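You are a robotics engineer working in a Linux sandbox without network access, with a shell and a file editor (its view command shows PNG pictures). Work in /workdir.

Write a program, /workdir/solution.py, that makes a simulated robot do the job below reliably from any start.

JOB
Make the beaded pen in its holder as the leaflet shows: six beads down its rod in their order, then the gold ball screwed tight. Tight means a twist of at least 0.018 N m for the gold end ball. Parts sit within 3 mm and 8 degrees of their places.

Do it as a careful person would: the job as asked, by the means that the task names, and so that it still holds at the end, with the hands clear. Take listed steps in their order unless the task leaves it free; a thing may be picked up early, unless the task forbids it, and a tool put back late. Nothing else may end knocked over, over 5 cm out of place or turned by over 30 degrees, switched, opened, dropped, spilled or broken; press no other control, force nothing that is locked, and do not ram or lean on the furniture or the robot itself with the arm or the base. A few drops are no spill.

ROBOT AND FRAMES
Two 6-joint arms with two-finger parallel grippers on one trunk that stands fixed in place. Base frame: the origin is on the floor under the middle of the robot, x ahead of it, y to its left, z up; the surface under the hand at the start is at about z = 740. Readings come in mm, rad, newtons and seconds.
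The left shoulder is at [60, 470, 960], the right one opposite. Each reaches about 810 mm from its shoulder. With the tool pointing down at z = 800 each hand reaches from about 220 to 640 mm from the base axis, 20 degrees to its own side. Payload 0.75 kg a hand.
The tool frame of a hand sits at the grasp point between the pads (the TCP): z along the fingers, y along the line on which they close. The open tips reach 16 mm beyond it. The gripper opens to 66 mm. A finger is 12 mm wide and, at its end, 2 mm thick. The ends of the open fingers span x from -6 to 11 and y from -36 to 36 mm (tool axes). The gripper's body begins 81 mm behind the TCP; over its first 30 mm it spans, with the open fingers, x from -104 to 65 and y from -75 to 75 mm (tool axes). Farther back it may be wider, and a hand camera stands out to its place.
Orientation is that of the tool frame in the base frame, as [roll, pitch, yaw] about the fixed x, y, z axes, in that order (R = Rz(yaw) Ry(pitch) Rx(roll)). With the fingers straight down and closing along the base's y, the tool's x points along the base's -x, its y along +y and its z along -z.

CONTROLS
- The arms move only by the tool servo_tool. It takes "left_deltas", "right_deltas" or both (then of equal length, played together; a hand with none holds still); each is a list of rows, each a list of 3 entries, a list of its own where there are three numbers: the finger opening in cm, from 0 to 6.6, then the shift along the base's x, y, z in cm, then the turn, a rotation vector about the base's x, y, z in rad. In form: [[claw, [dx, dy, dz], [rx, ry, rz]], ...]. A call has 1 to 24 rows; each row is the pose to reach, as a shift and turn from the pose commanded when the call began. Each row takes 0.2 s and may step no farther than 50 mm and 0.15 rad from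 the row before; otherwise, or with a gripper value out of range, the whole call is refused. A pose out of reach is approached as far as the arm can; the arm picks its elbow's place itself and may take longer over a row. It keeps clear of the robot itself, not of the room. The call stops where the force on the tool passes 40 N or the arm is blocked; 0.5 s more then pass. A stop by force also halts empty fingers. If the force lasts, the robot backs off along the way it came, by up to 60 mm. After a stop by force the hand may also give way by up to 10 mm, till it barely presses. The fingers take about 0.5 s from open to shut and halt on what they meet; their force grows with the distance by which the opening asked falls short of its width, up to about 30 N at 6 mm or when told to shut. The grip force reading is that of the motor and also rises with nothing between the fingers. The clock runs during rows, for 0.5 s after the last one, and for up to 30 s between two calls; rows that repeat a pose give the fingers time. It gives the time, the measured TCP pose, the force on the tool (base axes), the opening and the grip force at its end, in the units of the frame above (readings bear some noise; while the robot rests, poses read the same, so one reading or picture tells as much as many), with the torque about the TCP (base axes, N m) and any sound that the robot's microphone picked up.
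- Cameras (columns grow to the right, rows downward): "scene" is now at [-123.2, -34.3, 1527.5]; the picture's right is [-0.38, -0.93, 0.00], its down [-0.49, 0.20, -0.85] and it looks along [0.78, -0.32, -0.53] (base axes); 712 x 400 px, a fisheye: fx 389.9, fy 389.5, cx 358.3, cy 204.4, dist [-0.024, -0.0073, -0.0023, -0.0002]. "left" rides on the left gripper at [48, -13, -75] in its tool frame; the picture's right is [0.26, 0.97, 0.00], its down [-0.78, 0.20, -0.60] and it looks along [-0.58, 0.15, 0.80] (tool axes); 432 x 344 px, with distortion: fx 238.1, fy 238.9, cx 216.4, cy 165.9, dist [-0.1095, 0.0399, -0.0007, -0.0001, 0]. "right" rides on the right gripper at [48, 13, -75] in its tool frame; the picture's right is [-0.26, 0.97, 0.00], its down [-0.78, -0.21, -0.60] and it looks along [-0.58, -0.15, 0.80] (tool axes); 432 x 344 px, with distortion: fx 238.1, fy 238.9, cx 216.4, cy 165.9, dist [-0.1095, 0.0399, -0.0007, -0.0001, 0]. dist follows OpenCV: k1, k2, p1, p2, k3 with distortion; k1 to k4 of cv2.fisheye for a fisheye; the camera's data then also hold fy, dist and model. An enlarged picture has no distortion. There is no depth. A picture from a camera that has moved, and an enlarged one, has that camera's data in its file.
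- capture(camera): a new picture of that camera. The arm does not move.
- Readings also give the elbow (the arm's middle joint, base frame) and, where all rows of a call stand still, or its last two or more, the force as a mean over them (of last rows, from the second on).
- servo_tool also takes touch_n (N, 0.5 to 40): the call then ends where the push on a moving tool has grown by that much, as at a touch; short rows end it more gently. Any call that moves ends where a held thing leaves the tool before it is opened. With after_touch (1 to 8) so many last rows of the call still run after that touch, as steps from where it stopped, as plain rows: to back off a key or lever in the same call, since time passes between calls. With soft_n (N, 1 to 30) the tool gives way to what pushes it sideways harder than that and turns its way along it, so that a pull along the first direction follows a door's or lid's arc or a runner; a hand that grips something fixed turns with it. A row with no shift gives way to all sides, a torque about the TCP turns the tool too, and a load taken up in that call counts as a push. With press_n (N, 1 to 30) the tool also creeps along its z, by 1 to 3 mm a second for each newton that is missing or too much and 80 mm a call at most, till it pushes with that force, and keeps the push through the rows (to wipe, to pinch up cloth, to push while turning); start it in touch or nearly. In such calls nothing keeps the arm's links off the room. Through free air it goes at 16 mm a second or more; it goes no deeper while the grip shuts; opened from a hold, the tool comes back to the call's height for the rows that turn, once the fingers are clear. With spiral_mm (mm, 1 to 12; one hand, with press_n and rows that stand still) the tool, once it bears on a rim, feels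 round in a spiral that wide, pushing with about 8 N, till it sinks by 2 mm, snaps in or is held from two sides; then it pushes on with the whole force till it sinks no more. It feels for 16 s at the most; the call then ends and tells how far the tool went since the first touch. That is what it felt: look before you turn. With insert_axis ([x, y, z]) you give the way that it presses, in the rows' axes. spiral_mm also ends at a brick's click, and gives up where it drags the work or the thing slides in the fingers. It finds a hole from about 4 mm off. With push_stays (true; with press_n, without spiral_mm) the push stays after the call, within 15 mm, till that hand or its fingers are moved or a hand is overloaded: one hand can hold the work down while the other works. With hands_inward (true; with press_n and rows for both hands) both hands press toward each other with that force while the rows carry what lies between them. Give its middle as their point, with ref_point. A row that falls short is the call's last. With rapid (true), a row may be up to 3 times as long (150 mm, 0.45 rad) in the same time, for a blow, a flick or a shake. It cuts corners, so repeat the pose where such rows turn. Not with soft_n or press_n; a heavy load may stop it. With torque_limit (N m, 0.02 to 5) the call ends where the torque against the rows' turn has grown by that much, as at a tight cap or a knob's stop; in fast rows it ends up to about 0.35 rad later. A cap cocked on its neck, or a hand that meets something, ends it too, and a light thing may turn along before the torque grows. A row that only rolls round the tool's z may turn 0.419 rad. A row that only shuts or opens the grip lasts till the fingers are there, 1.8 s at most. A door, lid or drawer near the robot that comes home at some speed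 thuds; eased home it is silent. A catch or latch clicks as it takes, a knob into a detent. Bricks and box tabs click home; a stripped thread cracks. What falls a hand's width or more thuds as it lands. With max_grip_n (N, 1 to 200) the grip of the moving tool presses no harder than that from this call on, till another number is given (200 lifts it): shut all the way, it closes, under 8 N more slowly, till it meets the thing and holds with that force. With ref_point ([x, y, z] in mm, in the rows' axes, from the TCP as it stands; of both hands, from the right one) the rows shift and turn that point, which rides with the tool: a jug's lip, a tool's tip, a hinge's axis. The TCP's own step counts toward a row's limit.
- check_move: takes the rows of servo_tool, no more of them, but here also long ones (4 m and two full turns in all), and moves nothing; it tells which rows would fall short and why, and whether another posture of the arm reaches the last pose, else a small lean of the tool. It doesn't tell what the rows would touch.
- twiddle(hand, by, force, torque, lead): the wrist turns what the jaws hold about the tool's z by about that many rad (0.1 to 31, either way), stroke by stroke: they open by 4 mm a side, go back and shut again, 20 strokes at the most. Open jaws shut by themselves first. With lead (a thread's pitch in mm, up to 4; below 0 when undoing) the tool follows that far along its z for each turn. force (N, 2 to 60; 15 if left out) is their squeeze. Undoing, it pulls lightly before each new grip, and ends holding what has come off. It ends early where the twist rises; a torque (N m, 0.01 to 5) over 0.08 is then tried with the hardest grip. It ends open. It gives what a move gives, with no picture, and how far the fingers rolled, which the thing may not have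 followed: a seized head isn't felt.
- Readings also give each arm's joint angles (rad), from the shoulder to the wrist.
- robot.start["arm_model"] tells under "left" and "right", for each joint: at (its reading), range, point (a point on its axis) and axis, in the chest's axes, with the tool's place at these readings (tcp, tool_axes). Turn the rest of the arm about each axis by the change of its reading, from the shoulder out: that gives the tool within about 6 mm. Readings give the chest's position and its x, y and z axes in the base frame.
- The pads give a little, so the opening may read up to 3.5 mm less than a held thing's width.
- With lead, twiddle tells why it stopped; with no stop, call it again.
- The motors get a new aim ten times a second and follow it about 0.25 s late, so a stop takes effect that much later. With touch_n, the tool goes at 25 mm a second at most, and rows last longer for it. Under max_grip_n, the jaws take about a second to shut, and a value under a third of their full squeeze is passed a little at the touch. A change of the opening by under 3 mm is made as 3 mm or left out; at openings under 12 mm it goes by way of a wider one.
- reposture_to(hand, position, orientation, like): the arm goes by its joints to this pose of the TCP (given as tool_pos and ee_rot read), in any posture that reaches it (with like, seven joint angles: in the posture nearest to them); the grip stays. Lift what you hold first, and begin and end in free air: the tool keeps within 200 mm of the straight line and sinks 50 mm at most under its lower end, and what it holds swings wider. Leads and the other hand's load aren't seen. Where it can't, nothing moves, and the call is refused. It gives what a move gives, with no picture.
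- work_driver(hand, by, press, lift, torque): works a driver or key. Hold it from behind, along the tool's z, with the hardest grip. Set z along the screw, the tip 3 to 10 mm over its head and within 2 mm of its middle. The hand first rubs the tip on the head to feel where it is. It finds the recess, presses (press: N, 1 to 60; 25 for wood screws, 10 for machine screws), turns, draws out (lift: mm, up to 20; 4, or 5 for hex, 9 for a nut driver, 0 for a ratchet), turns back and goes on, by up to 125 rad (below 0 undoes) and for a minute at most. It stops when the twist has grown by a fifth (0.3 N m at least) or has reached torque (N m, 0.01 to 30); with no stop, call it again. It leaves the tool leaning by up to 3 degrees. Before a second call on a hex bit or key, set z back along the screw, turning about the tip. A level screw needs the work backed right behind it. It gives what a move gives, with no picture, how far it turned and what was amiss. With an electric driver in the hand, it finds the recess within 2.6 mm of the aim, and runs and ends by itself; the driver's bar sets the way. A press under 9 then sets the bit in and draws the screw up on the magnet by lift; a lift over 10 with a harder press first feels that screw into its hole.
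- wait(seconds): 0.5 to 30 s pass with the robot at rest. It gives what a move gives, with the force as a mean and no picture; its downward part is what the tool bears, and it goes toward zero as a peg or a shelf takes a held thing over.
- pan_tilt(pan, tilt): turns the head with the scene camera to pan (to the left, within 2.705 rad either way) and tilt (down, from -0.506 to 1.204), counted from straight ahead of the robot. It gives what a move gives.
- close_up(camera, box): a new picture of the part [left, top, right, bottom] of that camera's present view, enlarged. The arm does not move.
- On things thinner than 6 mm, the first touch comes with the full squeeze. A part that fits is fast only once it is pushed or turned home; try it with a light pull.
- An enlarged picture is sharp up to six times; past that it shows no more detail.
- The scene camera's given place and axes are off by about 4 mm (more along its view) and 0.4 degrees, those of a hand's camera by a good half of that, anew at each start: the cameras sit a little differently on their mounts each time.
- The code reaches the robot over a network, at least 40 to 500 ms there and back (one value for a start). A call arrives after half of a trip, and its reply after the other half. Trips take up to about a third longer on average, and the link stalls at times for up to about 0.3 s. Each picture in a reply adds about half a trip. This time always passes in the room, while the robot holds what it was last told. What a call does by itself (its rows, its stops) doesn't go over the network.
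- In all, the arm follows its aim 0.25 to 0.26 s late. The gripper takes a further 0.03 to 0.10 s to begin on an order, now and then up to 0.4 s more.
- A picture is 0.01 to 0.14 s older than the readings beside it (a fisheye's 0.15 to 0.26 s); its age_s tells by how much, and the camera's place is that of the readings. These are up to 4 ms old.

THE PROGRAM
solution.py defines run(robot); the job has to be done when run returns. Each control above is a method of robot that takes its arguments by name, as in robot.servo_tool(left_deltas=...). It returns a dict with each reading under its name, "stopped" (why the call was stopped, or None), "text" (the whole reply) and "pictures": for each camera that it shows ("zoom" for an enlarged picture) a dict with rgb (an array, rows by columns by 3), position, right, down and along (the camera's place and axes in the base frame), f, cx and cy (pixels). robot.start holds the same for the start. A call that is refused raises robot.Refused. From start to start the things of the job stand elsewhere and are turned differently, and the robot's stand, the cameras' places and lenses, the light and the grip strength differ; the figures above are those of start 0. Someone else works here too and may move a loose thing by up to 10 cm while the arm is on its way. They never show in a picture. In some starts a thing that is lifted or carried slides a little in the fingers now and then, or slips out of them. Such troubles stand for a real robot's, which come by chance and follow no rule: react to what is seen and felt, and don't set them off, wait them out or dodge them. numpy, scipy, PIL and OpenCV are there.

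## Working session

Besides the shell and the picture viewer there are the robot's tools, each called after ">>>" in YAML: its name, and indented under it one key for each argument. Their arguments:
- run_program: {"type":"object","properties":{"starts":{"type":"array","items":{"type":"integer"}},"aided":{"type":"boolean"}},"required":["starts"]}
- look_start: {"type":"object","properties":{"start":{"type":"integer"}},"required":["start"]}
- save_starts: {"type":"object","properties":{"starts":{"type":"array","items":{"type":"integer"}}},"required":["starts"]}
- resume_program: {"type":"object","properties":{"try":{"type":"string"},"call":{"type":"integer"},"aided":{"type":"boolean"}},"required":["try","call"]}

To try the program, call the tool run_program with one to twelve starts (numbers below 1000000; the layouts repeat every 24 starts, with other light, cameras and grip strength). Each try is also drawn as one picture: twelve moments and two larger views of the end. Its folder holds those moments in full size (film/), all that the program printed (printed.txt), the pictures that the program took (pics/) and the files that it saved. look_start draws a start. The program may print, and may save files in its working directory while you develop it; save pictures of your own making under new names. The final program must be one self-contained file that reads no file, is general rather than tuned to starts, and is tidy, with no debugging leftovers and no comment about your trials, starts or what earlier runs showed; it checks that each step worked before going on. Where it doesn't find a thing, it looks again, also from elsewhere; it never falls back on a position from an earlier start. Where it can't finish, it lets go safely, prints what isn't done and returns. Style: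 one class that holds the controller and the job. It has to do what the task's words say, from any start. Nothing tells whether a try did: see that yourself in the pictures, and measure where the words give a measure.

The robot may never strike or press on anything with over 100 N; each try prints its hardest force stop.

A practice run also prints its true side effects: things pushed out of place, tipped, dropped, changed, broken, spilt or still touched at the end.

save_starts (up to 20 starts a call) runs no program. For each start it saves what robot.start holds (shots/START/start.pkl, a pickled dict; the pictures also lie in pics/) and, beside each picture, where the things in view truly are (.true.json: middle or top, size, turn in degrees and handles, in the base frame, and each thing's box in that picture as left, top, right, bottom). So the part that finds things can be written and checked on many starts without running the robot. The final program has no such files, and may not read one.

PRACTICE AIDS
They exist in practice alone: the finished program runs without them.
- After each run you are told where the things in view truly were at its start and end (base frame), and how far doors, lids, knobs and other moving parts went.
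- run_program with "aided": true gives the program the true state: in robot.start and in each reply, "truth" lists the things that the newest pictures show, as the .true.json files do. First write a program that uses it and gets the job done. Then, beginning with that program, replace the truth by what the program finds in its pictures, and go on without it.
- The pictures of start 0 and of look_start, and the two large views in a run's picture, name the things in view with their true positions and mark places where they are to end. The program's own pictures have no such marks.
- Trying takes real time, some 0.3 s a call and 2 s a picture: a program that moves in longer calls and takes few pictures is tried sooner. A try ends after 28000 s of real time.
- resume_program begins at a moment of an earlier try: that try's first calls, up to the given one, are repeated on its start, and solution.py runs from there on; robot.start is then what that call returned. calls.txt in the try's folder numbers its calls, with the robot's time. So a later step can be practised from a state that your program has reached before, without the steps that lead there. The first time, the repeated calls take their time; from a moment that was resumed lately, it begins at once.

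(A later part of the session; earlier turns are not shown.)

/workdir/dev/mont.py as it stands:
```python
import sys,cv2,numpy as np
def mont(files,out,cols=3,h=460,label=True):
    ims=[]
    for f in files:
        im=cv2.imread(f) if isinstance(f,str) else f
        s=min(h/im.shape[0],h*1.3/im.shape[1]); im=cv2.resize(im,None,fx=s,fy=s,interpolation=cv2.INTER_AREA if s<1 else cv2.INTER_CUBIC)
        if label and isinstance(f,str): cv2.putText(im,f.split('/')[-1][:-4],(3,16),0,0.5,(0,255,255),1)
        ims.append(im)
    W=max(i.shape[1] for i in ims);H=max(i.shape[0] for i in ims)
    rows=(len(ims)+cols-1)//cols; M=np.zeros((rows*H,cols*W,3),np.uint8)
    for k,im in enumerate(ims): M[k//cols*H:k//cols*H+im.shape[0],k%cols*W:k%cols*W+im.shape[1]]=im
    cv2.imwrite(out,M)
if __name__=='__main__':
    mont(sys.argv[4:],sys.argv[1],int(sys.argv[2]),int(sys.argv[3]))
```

View /workdir/runs/032_start26/film.png

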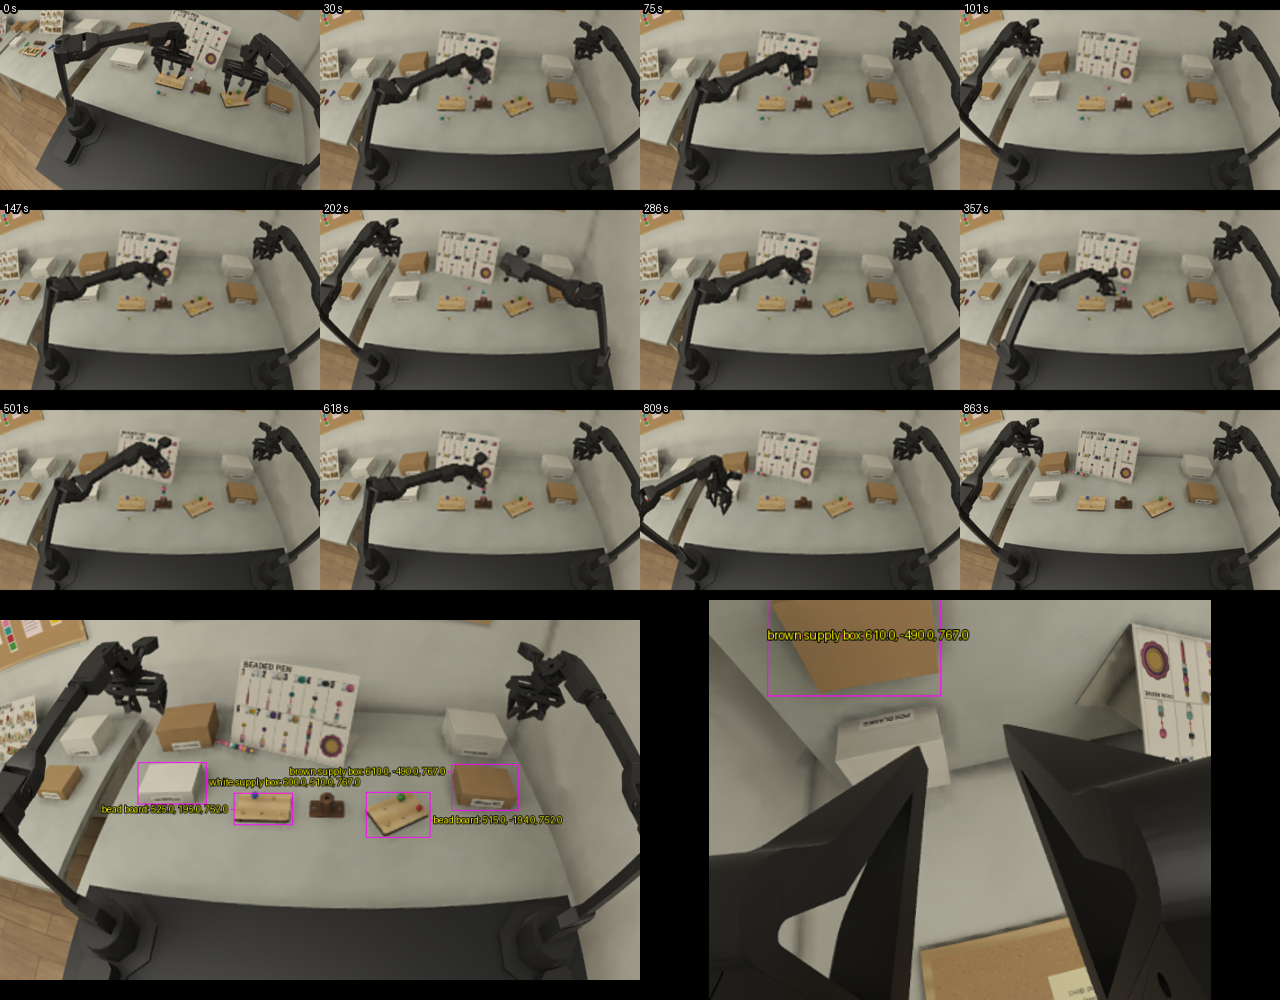

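```bash
cd /workdir; ls runs/032_start26/dbg | grep -E "^0?9[3-9]" ; python3 dev/mont.py /tmp/m.jpg 3 420 $(ls runs/032_start26/dbg/09[3-8]*.jpg); sed -n 1,200p dev/wrap.py
```

```text
093.pkl
093_408_track_purp.jpg
094.pkl
094_413_track_gold.jpg
095.pkl
095_414_track_purp.jpg
096.pkl
096_419_track_gold.jpg
097.pkl
097_419_track_purp.jpg
098.pkl
098_421_track_purp.jpg
099.pkl
099_441_recog_gold.jpg
"""logging wrapper (development only)"""
import sys,os,time,traceback,pickle; sys.path.insert(0,'/workdir/dev')
import numpy as np,cv2
import job
from job import *
np.set_printoptions(linewidth=200,formatter={'float':lambda x:f'{x:.1f}','int':str})
S=Record(calls=0,t=0,truth={},depth=0,n=0,m=None,f=None,pic=0,save=True)
T0=time.time(); LIMIT=120*60
def log(*a):
    if S.f is None: S.f=open('log.txt','w'); os.makedirs('dbg',exist_ok=True)
    print(f"{S.calls:4d} {S.t:6.1f} "+' '*S.depth+' '.join(str(x) for x in a),file=S.f,flush=True)
class Proxy:
    def __init__(s,r): s.r=r; s.start=r.start; s.Refused=r.Refused; s.note(r.start)
    def note(s,rep):
        S.t=rep.get('t',S.t)
        for t in rep.get('truth') or []: S.truth[t['name']]=dict(t,call=S.calls)
        if rep.get('stopped'): log('STOPPED',rep['stopped'].split(';')[0],*[rep.get(h+k) for h in SIDE for k in ('_ft_force','_moment','_opening') if h in rep['stopped']])
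        for k in rep:
            if 'reach' in k: log('REACH',k,rep[k])
    def __getattr__(s,k):
        def call(**a):
            if time.time()-T0>LIMIT: raise TimeoutError('dev wall limit')
            rep=getattr(s.r,k)(**a); S.calls+=1; s.note(rep); return rep
        return call
def pt(u): return tuple(np.round(np.asarray(u)*2+.5).astype(int))
def big(p): return cv2.resize((255*np.clip(p['rgb']/np.percentile(p['rgb'],99.5),0,1)**.85).astype(np.uint8),None,fx=2,fy=2,interpolation=cv2.INTER_CUBIC)
def save(im,p,c,r,kind):
    s=int(2*r*p['f']/((c-p['position'])@p['along'])); im=cv2.getRectSubPix(im,(2*s,2*s),tuple(float(x) for x in project(p,c)*2))
    im=cv2.resize(im,(360,360),interpolation=cv2.INTER_AREA); S.n+=1
    name=f'{S.n:03d}_{S.calls}_{kind}'; cv2.imwrite(f'dbg/{name}.jpg',im[:,:,::-1]); return f'#{S.n}'
def keep(kind,pic,*a):
    p={k:v for k,v in pic.items() if k not in('tone','rgb','clear')}; p['png']=cv2.imencode('.png',pic['rgb'][:,:,::-1])[1]; p['clear']=cv2.imencode('.png',np.uint8(pic['clear']))[1]
    pickle.dump((kind,p,a),open(f'dbg/{S.n:03d}.pkl','wb'))
def pname(part): return next(n for n,p in {**PARTS,**SPARES}.items() if p is part)
def tool(pic,c): return (c-pic['tool'][0])@pic['tool'][1] if 'tool' in pic else c
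def fitted(kind,fn):
    def w(pic,part,centre,*a,**k):
        t0=time.process_time(); f=fn(pic,part,centre,*a,**k); im=big(pic); dt=time.process_time()-t0
        cv2.drawMarker(im,pt(project(pic,centre)),(255,0,0),0,14,1)
        if f and part is PARTS[BALL]: S.ball=f.centre
        if f:
            for u in project(pic,outline(pic,f.centre+part.vertices@f.R.T,40)[0]): cv2.circle(im,pt(u),2,(0,255,0),-1)
            ax=f.R[:,2]*np.sign(f.R[:,2]@(pic['position']-f.centre))
            for u in project(pic,mouth(part,f.centre,ax))[::2]: cv2.circle(im,pt(u),2,(0,255,0),-1)
        tag=save(im,pic,f.centre if f else centre,20 if f else 45,kind+'_'+pname(part)[:4]); keep(kind,pic,pname(part),centre,a,k)
        log(kind,tag,pname(part)[:4],f"d={f.centre-centre} tool={tool(pic,f.centre)} axis={np.degrees(np.arcsin(f.axis[:2]))*np.sign(f.axis[2])}{'+-'[int(f.axis[2]<0)]} sc={f.score:.2f} hole={f.hole:.2f} {dt:.1f}s" if f else 'NONE')
        return f
    return w
job.track=fitted('track',job.track); job.recognise=fitted('recog',job.recognise)
_sr=job.sight_rod
def sr(pic,tip,axis,bare,span):
    s=_sr(pic,tip,axis,bare,span); im=big(pic); cv2.drawMarker(im,pt(project(pic,tip)),(255,0,0),0,14,1); c=tip
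    if s:
        dist=np.linalg.norm(tip-s.origin); c=s.origin+s.sight*dist; d=np.cross(s.normal,s.sight)
        cv2.circle(im,pt(project(pic,c)),int(2*ROD_RADIUS*pic['f']/dist)+4,(0,255,0),1)
        for t in np.arange(4,s.length+1,4): cv2.circle(im,pt(project(pic,c+d*t)),2,(0,255,0),-1)
    tag=save(im,pic,c,20 if s else span+15,'rod'); keep('rod',pic,tip,axis,bare,span)
    log('rod',tag,f"merit={s.merit:.2f} d={c-tip+ROD_RADIUS*axis}" if s else 'NONE'); return s
job.sight_rod=sr
_lr=job.locate_rod
def lr(ss,tip,axis,doubt):
    r=_lr(ss,tip,axis,doubt)
    if len(ss)>1: log('locate',f"{r[0]} d={r[0]-tip} axis={np.degrees(r[1][:2])} misfit={r[2]:.1f}")
    return r
job.locate_rod=lr
_fc=job.finger_correction
def fc(*a):
    r=_fc(*a); log('fingers',r[0],np.degrees(rotvec(r[1])),f'{r[2]:.2f}'); return r
job.finger_correction=fc
def truth(name):
    t=S.truth.get(name); return f"{name[:4]}@{t['call']}:{t['centre']} t{t['tilt']} y{t['yaw']:.0f}" if t else ''
def short(x):
    if isinstance(x,Record): return pname(x)[:4] if hasattr(x,'vertices') else getattr(x,'name','.')
    if isinstance(x,np.ndarray) and x.ndim==2: return 'R'
    return str(x) if not isinstance(x,float) else f'{x:.2f}'
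def traced(name,after=None,quiet=False):
    fn=getattr(job.PenMaker,name)
    def w(self,*a,**k):
        if not quiet: log('>',name,self.arm.hand[0],*[short(x) for x in a if not callable(x)]); S.depth+=1
        try: r=fn(self,*a,**k)
        except Exception as e:
            if not quiet: log('RAISE',repr(e))
            raise
        finally: S.depth-=not quiet
        if after and (text:=after(self,r,*a)): log('=',name,text)
        return r
    setattr(job.PenMaker,name,w)
def held(m):
    h=m.arm.held; return f"c={h.centre} lean={np.degrees(np.arctan2(-h.axis[0],-h.axis[2])):.1f} side={np.degrees(h.axis[1]):.1f} op={m.reading[m.arm.hand+'_opening']} "+truth(pname(h.part))
def force(m): return f"F={np.array(m.reading[m.arm.hand+'_ft_force'])}"
for n in 'put_on pick set_down thread tighten learn_rod search clear_hand close_in calibrate'.split(): traced(n)
traced('align',lambda m,r,*a:f"tip={r[0]} off={m.where(m.arm.held.entry)-r[0]} elbow={m.joints()[2]} {truth('pink pen blank')} {truth(pname(m.arm.held.part))}")
traced('find_rod',lambda m,r,*a:f"{r} skew={np.degrees(rotvec(m.arm.skew))}")
traced('move',lambda m,r,g,*a:f"err={forward(m.arm.hand,m.joints())[0]-forward(m.arm.hand,g)[0]} dq={np.round((m.joints()-g)*1e3).astype(int)} {''.join('-0+'[int(w)+1] for w in m.arm.way)} sag={np.round(m.arm.sag[:5]*1e3).astype(int)} drag={np.round(m.arm.drag[:3]*1e3).astype(int)}",True)
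traced('lower',lambda m,r,pt,top,*a:f"went={m.where(pt)-top}")
traced('inspect',lambda m,r,*a:held(m),True)
traced('set_fingers',lambda m,r,o:f"{o} -> {m.reading[m.arm.hand+'_opening']} {force(m)} M={-np.array(m.reading[m.arm.hand+'_moment'])@m.pose()[1][:,2]:.3f}",True)
traced('plan_grasp',lambda m,r,i:f"{r.hand} heading={np.degrees(bearing(-r.R[:,0])):.0f} radial={np.degrees(bearing(i.place-SHOULDER[r.hand])):.0f} tilt={np.degrees(np.arcsin(-r.R[2,0])):.0f} op={r.opening} merit={r.merit:.1f}",True)
traced('survey',lambda m,r:f"pen={m.pen.middle[:2]} boards={len(m.boards)} "+' '.join(f"{n[:4]}{i.place.round().astype(int)}{i.merit:.2f}" for n,i in m.items.items()),True)
traced('is_on',lambda m,r,n:f"{n[:4]} {r} {truth(n)}",True)
traced('stroke',lambda m,r,by,back:f"by={by:.2f} elbow={m.joints()[2]:.2f} before: {truth(BALL)} {truth('pink pen blank')}",True)
traced('is_tight',lambda m,r,c:f"{r} h={m.heights[-1]:.2f} {truth(BALL)}",True)
traced('identify',lambda m,r,spots:' '.join(f"{n[:4]}{i.place.round().astype(int)}{i.merit:.2f}" for n,i in r.items()) if spots and spots[0].origin[2]<1400 else '',True)
traced('is_caught',lambda m,r,tip:f"{r} went={m.where(m.arm.held.entry)-tip}",True)
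_lb=job.last_bead
def lb(pic,c,span):
    r=_lb(pic,c,span)
    if r is not None and S.ball is not None: log('gap',f"{np.linalg.norm(S.ball-r):.2f} {S.ball-r} {truth(BALL)}")
    return r
job.last_bead=lb; S.ball=None
def go(robot,fn=None):
    m=S.m=job.PenMaker(Proxy(robot)); t0=time.process_time()
    try: (fn or job.PenMaker.make)(m)
    except Exception:
        log(traceback.format_exc()); print(traceback.format_exc()[-600:])
    print(f"calls {S.calls} t {S.t:.0f} cpu {time.process_time()-t0:.0f}")
def drills(robot,drops=0,hide=()):
    """practice only: let parts fall on the way to the rod, and hide one from the survey"""
    rng=np.random.default_rng(int(abs(robot.start['left_tool_pos'][0])*10)+drills.seed)
    todo=set(rng.choice(list(PARTS),drops,replace=False)); hide=set(hide); log('drills',todo,hide)
    thread,play,pick=job.PenMaker.thread,job.PenMaker.play,job.PenMaker.pick
    def th(self):
        name=pname(self.arm.held.part)
        if name in todo:
            todo.remove(name)
            def pl(steps,**o):
                del self.play
                k=int(rng.integers(1,len(steps)+1)); play(self,steps[:k-1]+[(steps[k-1][0],30),(steps[min(k,len(steps)-1)][0],30)])
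                self.arm.held=None; self.robot.wait(seconds=1); raise RuntimeError(f'drill drop at row {k}/{len(steps)} z={self.pose()[0]}')
            self.play=pl
        return thread(self)
    def pk(self,name):
        if name in hide: hide.remove(name); self.items.pop(name,None)
        return pick(self,name)
    job.PenMaker.thread,job.PenMaker.pick=th,pk
drills.seed=0
def faces():
    """practice only: the first part found lying is taken end to end"""
    import inspect,textwrap
    src=open(job.__file__).read(); a=src.index('    def plan_grasp'); b=src.index('    def hover')
    src=textwrap.dedent(src[a:b]); assert '(0, 4, 45, 45, 30)' in src
    ns=dict(vars(job)); exec(src.replace('(0, 4, 45, 45, 30)','(40, 44, 45, 45, 0)'),ns)
    usual,setdown=job.PenMaker.plan_grasp,job.PenMaker.set_down; st=Record(armed=True,used=False)
    def pg(self,item):
        if st.armed and abs(item.axis[2])<0.3:
            r=ns['plan_grasp'](self,item); st.used=True; log('FACES',r.hand,r.merit,r.R.T@item.axis); return r
        return usual(self,item)
    def sd(self):
        if st.used: st.armed=False
        return setdown(self)
    job.PenMaker.plan_grasp,job.PenMaker.set_down=pg,sd
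```

View /tmp/m.jpg

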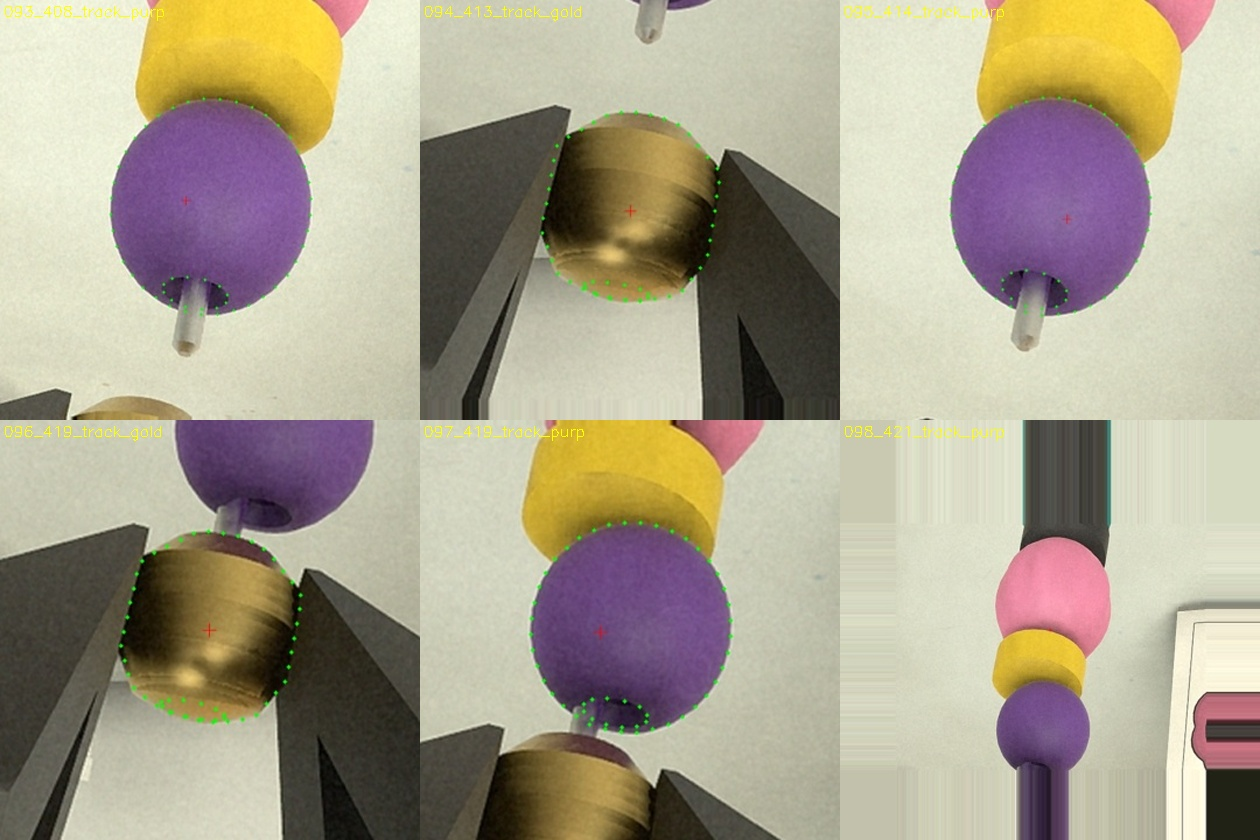

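```bash
cd /workdir; for f in runs/02[5-9]*/log.txt runs/03*/log.txt; do grep -B1 "is_caught" $f | grep -A1 " gap " | grep -v "^--" | paste - - | awk -v f=$(echo $f | cut -d/ -f2) '{print f, $0}' | sed -E 's/ +/ /g' | sed -E 's/[0-9]+ [0-9.]+ (gap|= is_caught)/\1/g' | cut -c1-150; done | tail -70
```

```text
027_start10 gap 20.36 [0.7 -0.1 20.3] gold@318:[476.0, 11.0, 919.0] t1 y-35	 = is_caught True went=[0.9 -0.1 -2.5]
027_start4 gap 20.44 [0.6 -0.0 20.4] gold@334:[478.0, -41.0, 919.0] t1 y-108	 = is_caught True went=[2.2 -1.1 -1.7]
027_start6 gap 20.21 [0.4 0.1 20.2] gold@313:[476.0, -38.0, 919.0] t1 y-117	 = is_caught True went=[1.6 2.8 -2.8]
027_start8 gap 20.28 [0.0 0.1 20.3] gold@279:[478.0, 59.0, 919.0] t1 y16	 = is_caught True went=[1.2 -1.8 -1.7]
027_start9 gap 20.23 [0.0 -0.0 20.2] gold@307:[527.0, 58.0, 919.0] t1 y-109	 = is_caught True went=[0.9 0.3 -2.5]
029_start0 gap 20.22 [1.1 -0.2 20.2] gold@429:[477.0, -40.0, 919.0] t1 y-121	 = is_caught True went=[3.0 -1.1 -2.0]
029_start1 gap 20.67 [-0.0 -0.8 20.7] gold@415:[529.0, 160.0, 919.0] t1 y-21	 = is_caught True went=[2.4 -0.4 -1.8]
029_start11 gap 22.51 [2.8 -1.1 22.3] gold@380:[479.0, 7.0, 920.0] t1 y-179	 = is_caught False went=[4.1 -2.9 0.0]
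029_start11 gap 20.53 [0.2 -0.1 20.5] gold@389:[478.0, 7.0, 919.0] t2 y-179	 = is_caught True went=[1.7 -1.1 -1.6]
029_start2 gap 22.23 [-0.1 -2.5 22.1] gold@426:[527.0, 6.0, 921.0] t1 y-108	 = is_caught False went=[1.6 -1.8 -0.4]
029_start2 gap 20.32 [0.5 0.6 20.3] gold@435:[528.0, 9.0, 919.0] t1 y-109	 = is_caught True went=[0.8 -0.4 -2.2]
029_start3 gap 20.62 [-0.0 -0.1 20.6] gold@496:[527.0, 61.0, 919.0] t1 y-12	 = is_caught True went=[1.9 -0.6 -1.4]
029_start5 gap 20.67 [-0.3 -0.5 20.7] gold@342:[476.0, 56.0, 919.0] t2 y66	 = is_caught True went=[1.8 -1.3 -2.1]
029_start9 gap 20.71 [0.4 0.1 20.7] gold@455:[528.0, 59.0, 919.0] t1 y88	 = is_caught True went=[1.5 -0.9 -2.1]
030_start24 gap 20.29 [0.6 0.2 20.3] gold@306:[475.0, -40.0, 919.0] t0 y-123	 = is_caught True went=[1.3 0.7 -2.0]
030_start25 gap 20.67 [-0.6 -0.0 20.7] gold@345:[527.0, 160.0, 919.0] t1 y-10	 = is_caught True went=[1.5 -0.7 -1.4]
030_start27 gap 20.69 [0.1 0.4 20.7] gold@363:[528.0, 60.0, 919.0] t1 y-15	 = is_caught True went=[2.1 -2.0 -1.2]
030_start28 gap 20.48 [-0.2 0.3 20.5] gold@302:[477.0, -41.0, 919.0] t1 y-162	 = is_caught True went=[2.4 -1.4 -1.9]
030_start29 gap 20.79 [-0.8 0.1 20.8] gold@299:[477.0, 58.0, 919.0] t1 y73	 = is_caught True went=[1.2 -0.8 -1.6]
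030_start30 gap 20.22 [0.5 0.2 20.2] gold@322:[477.0, -38.0, 919.0] t1 y-117	 = is_caught True went=[1.4 2.7 -3.0]
030_start31 gap 20.45 [-0.3 0.3 20.4] gold@401:[477.0, -141.0, 919.0] t1 y98	 = is_caught True went=[0.6 -0.2 -2.4]
030_start32 gap 20.31 [0.4 -0.3 20.3] gold@318:[475.0, 59.0, 919.0] t0 y21	 = is_caught True went=[1.2 -0.3 -1.4]
030_start33 gap 20.31 [0.7 -0.2 20.3] gold@357:[527.0, 60.0, 919.0] t1 y-52	 = is_caught True went=[2.0 -0.8 -2.1]
030_start34 gap 20.35 [0.9 -0.5 20.3] gold@302:[476.0, 9.0, 919.0] t1 y154	 = is_caught True went=[2.0 -1.6 -2.2]
030_start35 gap 20.51 [-0.4 0.2 20.5] gold@309:[476.0, 8.0, 919.0] t1 y-12	 = is_caught True went=[2.1 -0.4 -1.7]
031_start38 gap 20.33 [0.5 -0.0 20.3] gold@457:[526.0, 111.0, 919.0] t1 y-60	 = is_caught True went=[0.4 -1.1 -2.2]
031_start40 gap 20.28 [-0.1 -0.5 20.3] gold@460:[476.0, 158.0, 919.0] t1 y2	 = is_caught True went=[1.9 -0.3 -1.7]
031_start41 gap 22.40 [0.9 -2.3 22.3] gold@544:[477.0, 55.0, 920.0] t2 y58	 = is_caught False went=[1.9 -2.0 -0.3]
031_start41 gap 20.63 [-0.3 -0.1 20.6] gold@560:[478.0, 58.0, 919.0] t1 y59	 = is_caught True went=[2.1 0.8 -1.8]
031_start42 gap 20.36 [0.4 -0.1 20.4] gold@401:[476.0, 7.0, 919.0] t1 y64	 = is_caught True went=[0.7 -1.7 -1.8]
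031_start43 gap 20.66 [0.3 -0.1 20.7] gold@482:[477.0, -41.0, 919.0] t1 y9	 = is_caught True went=[1.9 0.4 -2.6]
032_start11 gap 20.36 [0.5 -0.4 20.4] gold@384:[477.0, 8.0, 919.0] t1 y-12	 = is_caught True went=[1.7 -1.5 -2.0]
032_start26 gap 20.21 [0.4 -3.8 19.9] gold@419:[525.0, 7.0, 919.0] t1 y-165	 = is_caught False went=[1.4 -1.1 -2.1]
032_start40 gap 20.49 [0.3 0.8 20.5] gold@563:[476.0, 160.0, 919.0] t0 y125	 = is_caught True went=[3.0 0.7 -1.6]
032_start60 gap 20.31 [0.3 -0.2 20.3] gold@403:[476.0, -39.0, 919.0] t1 y85	 = is_caught True went=[1.3 -0.0 -1.8]
032_start61 gap 20.46 [-0.0 0.2 20.5] gold@482:[476.0, -39.0, 919.0] t1 y59	 = is_caught True went=[2.1 0.7 -2.9]
032_start63 gap 20.47 [0.2 -0.2 20.5] gold@401:[479.0, 57.0, 919.0] t2 y141	 = is_caught True went=[2.3 -0.5 -2.4]
032_start65 gap 22.53 [0.5 -2.2 22.4] gold@316:[477.0, 56.0, 921.0] t1 y10	 = is_caught False went=[1.1 -1.6 0.1]
032_start65 gap 20.68 [0.3 0.4 20.7] gold@325:[477.0, 58.0, 919.0] t1 y11	 = is_caught True went=[0.6 -0.0 -1.9]
032_start66 gap 20.54 [0.4 0.5 20.5] gold@376:[477.0, 11.0, 919.0] t1 y-21	 = is_caught True went=[1.9 -1.1 -1.7]
032_start67 gap 20.21 [1.0 -0.6 20.2] gold@335:[476.0, -42.0, 919.0] t1 y-10	 = is_caught True went=[1.4 -1.3 -2.2]
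```

```bash
cd /workdir; cat dev/parts/2_vision.py
```

```text
# ---------------------------------------------------------------- pictures

def camera_axes(pic):
    return np.transpose([pic[key] for key in CAMERA_AXES])


def mounted(pic, mount, p, R):
    """The picture with the pose of a camera that has this mount on a tool at p and R."""
    return dict(pic, position=p + R @ mount[0], **dict(zip(CAMERA_AXES, (R @ mount[1]).T)))


def project(pic, points):
    d = np.asarray(points, float) - pic["position"]
    x = np.stack([d @ pic["right"], d @ pic["down"]], -1) / np.maximum(d @ pic["along"], 1.0)[..., None]
    r = np.linalg.norm(x, axis=-1, keepdims=True) + 1e-12
    if pic.get("model") == "fisheye":
        t = np.arctan(r)
        x = x * t / r * (1 + sum(k * t ** (2 * i + 2) for i, k in enumerate(pic["dist"])))
    elif "dist" in pic:
        x = x * (1 + pic["dist"][0] * r**2 + pic["dist"][1] * r**4)
    return x * [pic["f"], pic.get("fy", pic["f"])] + [pic["cx"], pic["cy"]]


def ray(pic, u):
    u = np.asarray(u, float)
    x, y = u[..., :1] - pic["cx"], u[..., 1:] - pic["cy"]
    return unit(pic["f"] * pic["along"] + x * pic["right"] + y * pic["down"])


def at_height(origin, direction, z):
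    return origin + direction * (z - origin[2]) / direction[..., 2:]


def sample(image, u, border=cv2.BORDER_REPLICATE):
    u = np.asarray(u, np.float32)
    values = cv2.remap(image, u.reshape(-1, u.shape[-2], 2), None, cv2.INTER_LINEAR, borderMode=border)
    return values.reshape(u.shape[:-1] + image.shape[2:])


def develop(pic, covers=()):
    """Adds "tone", the colours relative to the grey table, and "clear", which is 0 on the covering bodies."""
    rgb = cv2.GaussianBlur(pic["rgb"].astype(np.float32), (0, 0), 0.7) + 2
    clear = np.ones(rgb.shape[:2], np.float32)
    for corners in covers:
        cv2.fillConvexPoly(clear, cv2.convexHull(np.round(project(pic, corners)).astype(np.int32)), 0)
    some = rgb[::4, ::4][clear[::4, ::4] > 0]
    grey = some[(np.ptp(some, axis=1) < 0.13 * some.sum(1)) & (some.sum(1) > 210)]
    white = np.median(grey, 0) if len(grey) > 100 else np.float32([140, 133, 118])
    return dict(pic, tone=rgb / white, clear=cv2.erode(clear, np.ones((7, 7))))


def facing(pic, centre, scale, span, up=None):
    """The picture as a camera aimed straight at the centre would show it, with scale pixels to the mm."""
    along = unit(centre - pic["position"])
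    down = unit(across(pic["down"] if up is None else -up, along))
    half = int(scale * span)
    view = dict(position=pic["position"], right=np.cross(down, along), down=down, along=along, cx=half, cy=half,
                f=scale * np.linalg.norm(centre - pic["position"]))
    u = project(pic, pic["position"] + 100 * ray(view, pixels(view)))
    smooth = cv2.GaussianBlur(pic["tone"], (0, 0), max(0.5 * pic["f"] / view["f"], 0.3))
    return dict(view, tone=sample(smooth, u), clear=sample(pic["clear"], u, cv2.BORDER_CONSTANT))


def likeness(tone, colour):
    """From 0 to 1, how well each pixel has the colour; paler or deeper tints of it count too."""
    shade = tone.mean(-1)
    off = tone[..., :2] / (3 * shade[..., None]) - colour.tint
    hue = np.array(colour.tint) - 1 / 3
    if np.linalg.norm(hue) > 0.05:
        deeper = off @ unit(hue)
        off = off - (deeper * np.where(deeper > 0, 0.75, 0.45))[..., None] * unit(hue)
    lit = np.clip((shade - colour.shade[0]) / 0.1 + 1, 0, 1) * np.clip((colour.shade[1] - shade) / 0.1, 0, 1)
    return (np.exp(-0.5 * (off**2).sum(-1) / 0.025**2) * lit).astype(np.float32)


def grain(view, faint):
    """Edge directions as the cosine and sine of their doubled angle, faded where an edge is faint."""
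    root = np.sqrt(view["tone"])
    root -= 0.9 * cv2.GaussianBlur(root, (0, 0), 3)
    gx, gy = cv2.Sobel(root, cv2.CV_32F, 1, 0) / 8, cv2.Sobel(root, cv2.CV_32F, 0, 1) / 8
    xx, yy, xy = (gx * gx).sum(2), (gy * gy).sum(2), (gx * gy).sum(2)
    weight = view["clear"] / (xx + yy + faint**2)
    return (xx - yy) * weight, 2 * xy * weight


def stencil(points, values):
    """A filter kernel that holds the values at the points."""
    k = int(np.abs(points).max()) + 4
    kernel = np.zeros((2 * k + 1, 2 * k + 1, values.shape[1]), np.float32)
    x, y = np.round(points + k).astype(int).T
    np.add.at(kernel, (y, x), values)
    return cv2.GaussianBlur(kernel, (0, 0), 0.9)


def match(field, points, normals, weights):
    """For each place in the picture, how well its edges run along an outline laid there."""
    nx, ny = normals.T
    kernel = stencil(points, (weights * np.array([nx * nx - ny * ny, 2 * nx * ny])).T)
    return sum(cv2.filter2D(field[i], -1, kernel[..., i]) for i in (0, 1))


def pixels(view):
    return np.dstack(np.meshgrid(*[np.arange(2 * view["cx"] + 1)] * 2))


def within(view, radius):
    return np.linalg.norm(pixels(view) - view["cx"], axis=2) <= radius


def outline(pic, corners, count):
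    """Evenly spaced points on the silhouette of a convex body, and their outward normals in the picture."""
    u = project(pic, corners)
    hull = cv2.convexHull(u.astype(np.float32), returnPoints=False)[:, 0]
    hull = np.append(hull, hull[0])
    step = np.diff(u[hull], axis=0) + 1e-9
    run = np.concatenate([[0], np.cumsum(np.linalg.norm(step, axis=1))])
    marks = (np.arange(count) + 0.5) / count * run[-1]
    k = np.searchsorted(run, marks) - 1
    t = ((marks - run[k]) / np.diff(run)[k])[:, None]
    return corners[hull[k]] * (1 - t) + corners[hull[k + 1]] * t, unit(step[k])[:, ::-1] * [1, -1]


def edges(pic, u, normals, reach, colour=None):
    """Offsets in pixels and merits of the three best colour steps along each normal, with the colour on its inside."""
    s = np.arange(-reach - 14, reach + 14, 0.5)
    beside = np.linspace(-2.4, 2.4, 5)[:, None, None] * (normals[:, ::-1] * [1, -1])[:, None, None]
    tone = sample(pic["tone"], u[:, None, None] + s[:, None] * normals[:, None, None] + beside).mean(1)
    fine, coarse = (gaussian_filter1d(2 * np.sqrt(tone), width, axis=1, order=1) for width in (1.6, 6))
    step = np.maximum(((fine - 0.8 * coarse) * fine).sum(2), 0) / (np.linalg.norm(fine, axis=2) + 1e-9)
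    peak = (step >= np.roll(step, 1, 1)) & (step > np.roll(step, -1, 1)) & (np.abs(s) <= reach)
    merit = peak * step**2 / (step**2 + 0.009**2)
    if colour:
        like = likeness(tone, colour)
        merit *= 0.82 + 0.18 * (np.roll(like, 16, 1) - np.roll(like, -6, 1))
    i, k = np.arange(len(u))[:, None], np.clip(np.argsort(-merit, 1)[:, :3], 1, len(s) - 2)
    a, b, c = step[i, k - 1], step[i, k], step[i, k + 1]
    return s[k] + 0.25 * (a - c) / np.minimum(a - 2 * b + c, -1e-9) * peak[i, k], merit[i, k]


def visible(pic, u):
    return sample(pic["clear"], u, cv2.BORDER_CONSTANT) > 0.99


def leverage(pic, points, normals, pivot):
    """Pixels by which each outline point moves along its normal, per mm of shift and per rad of turn."""
    d = points - pic["position"]
    depth = (d @ pic["along"])[:, None]
    n = normals[:, :1] * pic["right"] + normals[:, 1:] * pic["down"]
    per_mm = (n - (n * d).sum(1, keepdims=True) / depth * pic["along"]) * pic["f"] / depth
    return np.c_[per_mm, np.cross(points - pivot, per_mm)]


def consensus(J, offsets, merits, width, stiffness, rest, draws=1):
    """The x, drawn toward rest, for which most rows of J x come within width of one of their offsets.

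    It is sought from x = 0 and from random draws of the offsets. Also gives the merit that each row attains.
    """
    weights = merits * (np.random.default_rng(0).random((draws, *merits.shape)) < 0.15)
    weights[0] = merits * np.exp(-0.5 * (offsets / (3 * width)) ** 2)
    for ease in (2.5, 1.6, 1.2, 1, 1):
        A = (J.T * weights.sum(2)[:, None]) @ J + np.diag(stiffness)
        x = np.linalg.solve(A, ((weights * offsets).sum(2) @ J + stiffness * rest)[..., None])[..., 0]
        weights = merits * np.exp(-0.5 * ((offsets - (x @ J.T)[..., None]) / (ease * width)) ** 2)
    best = (weights.max(2).sum(1) - 0.5 * (x - rest) ** 2 @ stiffness / width**2).argmax()
    return x[best], weights[best].max(1)


def mouth(part, centre, axis, radius=MOUTH_RADIUS):
    """Points on the rim of the hole at the end to which the axis points."""
    t = np.arange(24)[:, None] * np.pi / 12
    a = unit(np.cross(axis, [0.3, 0.9, 0.1]))[..., None, :]
    axis = axis[..., None, :]
    return centre + axis * part.half + radius * (a * np.cos(t) + np.cross(axis, a) * np.sin(t))


def candidates(pic, part, centre, span, R=None, depth=0.2, least=0.1):
    """The likeliest places of a part within span of the line of sight to centre, the best first.

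    Its distance may differ by the share depth. Without its axes R the part is sought as a ball.
    """
    scale = 2.5
    view = facing(pic, centre, scale, span + 16)
    field, like = grain(view, 0.008), likeness(view["tone"], part) * view["clear"]
    points, normals = CIRCLE * part.size * scale, CIRCLE
    if R is not None:
        points, normals = outline(view, centre + part.vertices @ R.T, 90)
        points = project(view, points) - view["cx"]
    area, found = within(view, span * scale), []
    for zoom in np.exp(np.linspace(-depth, depth, 2 * int(np.ceil(depth / 0.05)) + 1)):
        k = int(np.abs(points).max() * zoom)
        inside = np.zeros((2 * k + 1,) * 2, np.float32)
        cv2.fillConvexPoly(inside, np.int32(np.round(0.8 * zoom * points + k)), 1)
        merit = match(field, points * zoom, normals, 1 / 90) * cv2.filter2D(like, -1, inside / inside.sum()) * area
        _, top, _, u = cv2.minMaxLoc(merit)
        found.append((top, view["position"] + ray(view, u) * view["f"] / scale / zoom))
    return [place for top, place in sorted(found, key=lambda f: -f[0]) if top > least]


def fit(pic, part, centre, R, freedom=0.3):
    """Moves the part's model until its silhouette and the rim of its hole lie on the picture's edges.

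    score and hole tell which share of the two lies on an edge; freedom is how far R may be wrong.
    """
    scale = pic["f"] / ((centre - pic["position"]) @ pic["along"])
    first = centre, R
    for reach, draws in ((1.6, 60), (1.0, 60), (0.4, 1)):
        points, normals = outline(pic, centre + part.vertices @ R.T, 72)
        steps = edges(pic, project(pic, points), normals, max(reach * scale, 2), part)
        toward = R[:, 2] @ unit(pic["position"] - centre)
        if toward < -0.3 or toward > 0.3 and part is not PARTS[BALL]:
            rim, rim_normals = outline(pic, mouth(part, centre, R[:, 2] * np.sign(toward)), 24)
            steps = np.concatenate([steps, edges(pic, project(pic, rim), rim_normals, max(reach * scale / 2, 2))], 1)
            points, normals = np.r_[points, rim], np.r_[normals, rim_normals]
        stiffness, rest = 0.5 / np.repeat([15, freedom], 3) ** 2, np.r_[first[0] - centre, rotvec(first[1] @ R.T)]
        x, good = consensus(leverage(pic, points, normals, centre), *steps, 0.2 + 0.05 * (1 + reach) * scale,
                            stiffness, rest, draws)
        centre, R = centre + x[:3], Rotation.from_rotvec(x[3:]).as_matrix() @ R
    seen = visible(pic, project(pic, points[:72]))
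    seen = seen / max(seen.sum(), 30)
    colour = likeness(sample(pic["tone"], project(pic, centre + 0.7 * (points[:72] - centre))), part) @ seen
    score = (0.7 * good[:72] @ seen + 0.3 * good[:72].mean()) * min(colour / 0.4, 1)
    return Record(centre=centre, R=R, axis=R[:, 2], score=score, hole=good[72:].sum() / 24)


def hole_direction(pic, part, centre):
    """The direction from the part's middle in which the rim of a hole shows best."""
    k = np.arange(5000) + 0.5
    z = 1 - k / 2500
    axes = np.c_[np.sqrt(1 - z * z) * np.cos(k * 2.39996), np.sqrt(1 - z * z) * np.sin(k * 2.39996), z]
    axes = axes[axes @ unit(pic["position"] - centre) > 0.3]
    light = np.log(pic["tone"].mean(2))
    rings = [project(pic, mouth(part, centre, axes, MOUTH_RADIUS + more)) for more in (-0.4, 0.4, 1.0)]
    inner, outer, beyond = (sample(light, ring) for ring in rings)
    contrast = np.sqrt(np.abs(inner - outer) + 0.01) - np.sqrt(np.abs(beyond - outer) + 0.01)
    return axes[(contrast * visible(pic, rings[2])).mean(1).argmax()]


def track(pic, part, centre, R, span, freedom=0.3):
    """The pose of a part that should lie within span of centre, turned about as R; None if it doesn't show."""
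    starts = candidates(pic, part, centre, span, R, depth=span / np.linalg.norm(centre - pic["position"]))
    fits = [fit(pic, part, start, R, freedom=freedom) for start in (centre, *starts[:2])]
    best = max(fits, key=lambda f: f.score + f.hole)
    return best if best.score > 0.35 and np.linalg.norm(best.centre - centre) < span + 3 else None


def recognise(pic, part, centre, span, axis=UP):
    """The pose of a part within span of centre, whichever way it is turned; None if it doesn't show."""
    starts = candidates(pic, part, centre, span, frame(axis))[:3] + candidates(pic, part, centre, span)[:2]
    if not starts:
        return None
    spins = [turn("z", a) for a in ((0, 0.26, 0.52) if part.sides == 8 else (0,))]

    def best_fit(middles, axes):
        return max((fit(pic, part, m, frame(a) @ spin) for m, a, spin in product(middles, axes, spins)), key=merit)

    def merit(f):
        return f.score + max(f.hole - 0.3, 0) + 0.1 * (f.axis @ axis > 0.96)

    best = best_fit(starts, [axis])
    if best.score < 0.55 or best.hole < 0.5:
        lying = [np.array([np.cos(a), np.sin(a), 0]) for a in np.arange(6) * np.pi / 6]
        middle = best.centre if best.score > 0.4 else starts[0]
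        best = max(best, best_fit([middle], [-hole_direction(pic, part, middle), *lying]), key=merit)
    return best if best.score > 0.35 else None


def last_bead(pic, centre, span):
    """The middle of the bead that tops the full stack, or None if it doesn't show within span of centre."""
    seen = track(pic, PARTS[LAST_BEAD], centre, np.eye(3), span, freedom=0.05)
    return seen.centre if seen else None


def rod_merit(view, r, length, slant):
    """For each place, how much it looks like the round, glinting top of a grey bar that hangs from it at this slant."""
    field, light = grain(view, 0.014), cv2.GaussianBlur(np.log(view["tone"].min(2)), (0, 0), 0.15 * r)
    ring = np.zeros((2 * int(r) + 1,) * 2, np.uint8)
    glint = light - cv2.dilate(light, cv2.circle(ring, (int(r),) * 2, int(0.75 * r), 1))
    glint = np.clip(cv2.dilate(glint * view["clear"], np.ones((7, 7))) / 0.15, 0, 1)
    cap = np.array([(np.cos(a), -np.sin(a)) for a in np.linspace(0.3, np.pi - 0.3, 15)])
    top = match(field, cap * r, cap, 0.7 / 15) + 0.8 * glint
    shaft, beyond = np.arange(0, length), np.arange(-4.5 * r, -1.3 * r)
    weights = np.r_[np.full(len(shaft), 1 / len(shaft)), np.full(len(beyond), -0.5 / len(beyond))]
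    grey, merits = likeness(view["tone"], STEEL), []
    for down, right in ((np.array([np.sin(a), np.cos(a)]), np.array([np.cos(a), -np.sin(a)])) for a in slant):
        line, normals = np.r_[shaft, beyond][:, None] * down, np.tile(right, (len(weights), 1))
        sides = [match(field, line + s * r * right, normals, weights) for s in (-1, 1)]
        body = cv2.filter2D(grey, -1, stencil(line[:len(shaft)], weights[:len(shaft), None]))
        merits.append(np.minimum(*sides) + 0.3 * sum(sides) + 0.5 * body + top)
    return np.max(merits, 0), slant[np.argmax(merits, 0)]


def sight_rod(pic, tip, axis, bare, span):
    """The rod's bare end within span of tip, or None if it doesn't show.

    Gives the line of sight to the middle of its round top and the normal of the plane through camera and rod.
    """
    scale, r = 5.0, 5.0 * ROD_RADIUS
    length = scale * min(bare - 2.5, 40) * np.sin(angle(axis, unit(tip - pic["position"])))
    view = facing(pic, tip - ROD_RADIUS * axis, scale, span + 15, axis)
    merits, slants = rod_merit(view, r, min(length, 70), np.linspace(-0.2, 0.2, 9))
    _, merit, _, (column, row) = cv2.minMaxLoc(merits * within(view, span * scale))
    top, slant = view["position"] + ray(view, (column, row)) * view["f"] / scale, slants[row, column]
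    view = facing(pic, top, scale, length / scale + 4, -view["down"])
    u = np.array([view["cx"], view["cy"]], float)
    for reach, run in ((0.7, min(length, 90)), (0.6, length), (0.4, length)):
        down, right = np.array([np.sin(slant), np.cos(slant)]), np.array([np.cos(slant), -np.sin(slant)])
        t = np.arange(0, run, 2.0)
        middle, normals = u + t[:, None] * down, np.tile(right, (len(t), 1))
        sides = [edges(view, middle + s * r * right, s * normals, reach * scale) for s in (-1, 1)]
        (a, b), merits = np.stack(sides, 1)[..., :1]
        merits = np.sqrt(merits.prod(0)) * visible(view, middle)[:, None] / (1 + ((a + b) / 2.5) ** 4)
        x, _ = consensus(np.c_[np.ones(len(t)), t], (b - a) / 2, merits, 0.18 * reach * scale, np.array([0.01, 100]), 0)
        u, slant = u + x[0] * right, slant + x[1]
    sight = ray(view, u)
    normal = unit(np.cross(sight, ray(view, u + 50 * np.array([np.sin(slant), np.cos(slant)]))))
    sighting = Record(origin=pic["position"], sight=sight, normal=normal, length=length / scale, merit=merit)
    return sighting if merit > 1.7 else None


def locate_rod(sightings, tip, axis, doubt):
    """The tip and direction of the rod that fit the sightings, given a guess that is doubt mm unsure."""
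    rows, wanted = list(np.eye(3) / doubt), list((tip - ROD_RADIUS * axis) / doubt)
    spread = (np.eye(3) - np.outer(axis, axis)) / 0.06**2
    for s in sightings:
        for direction, error in ((s.normal, 0.2), (np.cross(s.normal, s.sight), 0.6)):
            rows.append(direction / error)
            wanted.append(direction @ s.origin / error)
        spread += np.outer(s.normal, s.normal) * (s.length / 0.2) ** 2
    middle = np.linalg.lstsq(np.array(rows), np.array(wanted), rcond=None)[0]
    found = np.linalg.eigh(spread)[1][:, 0]
    found *= np.sign(found @ axis)
    return middle + ROD_RADIUS * found, found, np.abs(np.array(rows) @ middle - wanted)[3:].max()


def finger_correction(pics, openings):
    """Shift and turn that lay the finger models on their silhouettes, and the share of points that then fit."""
    shift, R = np.zeros(3), np.eye(3)
    for reach in (6, 4, 2.5, 1.5, 1, 0.6, 0.6):
        J, off, weights = [], [], []
        for (pic, opening), side in product(zip(pics, openings), (-1, 1)):
            corners = (finger_corners(side, opening, 40) - GRIP_POINT) @ R.T + GRIP_POINT + shift
            points, normals = outline(pic, corners, 150)
            near = points[:, 2] - shift[2] > -10
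            points, normals, scale = points[near], normals[near], pic["f"] / 100
            u, s = project(pic, points), np.arange(-reach * scale, reach * scale, 0.25)
            light = sample(pic["tone"].mean(2), u[:, None] + s[:, None] * normals[:, None])
            rise = gaussian_filter1d(light, 4, order=1)
            J.append(leverage(pic, points, normals, GRIP_POINT + shift) / scale)
            off.append(s[rise.argmax(1)] / scale)
            weights.append((rise.max(1) > 0.007) * visible(pic, u))
        x, good = consensus(np.concatenate(J), np.concatenate(off)[:, None], np.concatenate(weights)[:, None],
                            reach / 4, np.repeat([0.002, 150 * reach**4], 3), np.r_[-shift, -rotvec(R)])
        shift, R = shift + x[:3], Rotation.from_rotvec(x[3:]).as_matrix() @ R
    return shift, R, good.mean()


def from_above(pics, z, colour):
    """A map of a colour over the table at height z, and the place of each of its 2 mm cells."""
    x, y = np.meshgrid(np.arange(250, 780, 2.0), np.arange(-480, 560, 2.0))
    places = np.dstack([x, y, np.full_like(x, z)])
    like, count = np.zeros(x.shape, np.float32), np.full(x.shape, 1e-3, np.float32)
    for pic in pics:
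        u = project(pic, places)
        clear = sample(pic["clear"], u, cv2.BORDER_CONSTANT)
        like += clear * sample(likeness(pic["tone"], colour), u)
        count += clear
    return np.minimum(like / count / 0.6, 1), places


def rectangles(pics, z, colour, size, count):
    """Middle and yaw of up to count rectangles of that colour and size that lie at height z."""
    like, places = from_above(pics, z, colour)
    k = int(np.hypot(*size) / 4) + 8
    x, y = np.meshgrid(*[np.arange(-k, k + 1) * 2.0] * 2)
    yaws, merits = np.radians(np.arange(-90, 90, 2)), []
    for yaw in yaws:
        out = np.maximum(np.abs(x * np.cos(yaw) + y * np.sin(yaw)) - size[0] / 2,
                         np.abs(y * np.cos(yaw) - x * np.sin(yaw)) - size[1] / 2)
        inside, border = (out < 0) * (1 + 3 * (out > -8)), (out > 0) & (out < 8)
        merits.append(cv2.filter2D(like, -1, np.float32(inside / inside.sum() - border / border.sum())))
    merit, best = np.max(merits, 0), np.argmax(merits, 0)
    found = []
    for _ in range(count):
        _, top, _, (column, row) = cv2.minMaxLoc(merit)
        if top > 0.55:
            found.append(Record(middle=places[row, column], yaw=yaws[best[row, column]], merit=top))
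        merit[np.linalg.norm(places - places[row, column], axis=2) < min(size)] = 0
    return found


def scatter(pic, centre, span):
    """Places round the centre where a bead or the ball may lie, each as a line of sight with its merit."""
    scale = 1.3
    view = facing(pic, centre, scale, span)
    field, sights = grain(view, 0.008), ray(view, pixels(view))
    radii = 7 * 1.06 ** np.arange(20)
    rings = np.array([match(field, CIRCLE * r, CIRCLE, 1 / 90) for r in radii])
    rings = np.maximum(rings, np.maximum(np.roll(rings, 1, 0), np.roll(rings, -1, 0)))
    places = at_height(view["position"], sights, BOARD_TOP)
    on_table = (places[..., 0] > 250) & (places[..., 0] < 730) & (sights[..., 2] < 0)
    pixels_per_mm = view["f"] / np.linalg.norm(places - view["position"], axis=2)
    found = []
    for name, part in {**PARTS, **SPARES}.items():
        index = np.clip(np.round(np.log(part.size * pixels_per_mm / 7) / np.log(1.06)), 1, 18).astype(int)
        like = cv2.blur(likeness(view["tone"], part) * view["clear"], (int(1.3 * scale * part.size),) * 2)
        merit = np.take_along_axis(rings, index[None], 0)[0] * like * on_table
        peaks = np.argwhere((merit > 0.25) & (merit == cv2.dilate(merit, np.ones((21, 21)))))
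        found += [Record(merit=merit[i, j], name=name, origin=view["position"], sight=sights[i, j]) for i, j in peaks]
    return found
```

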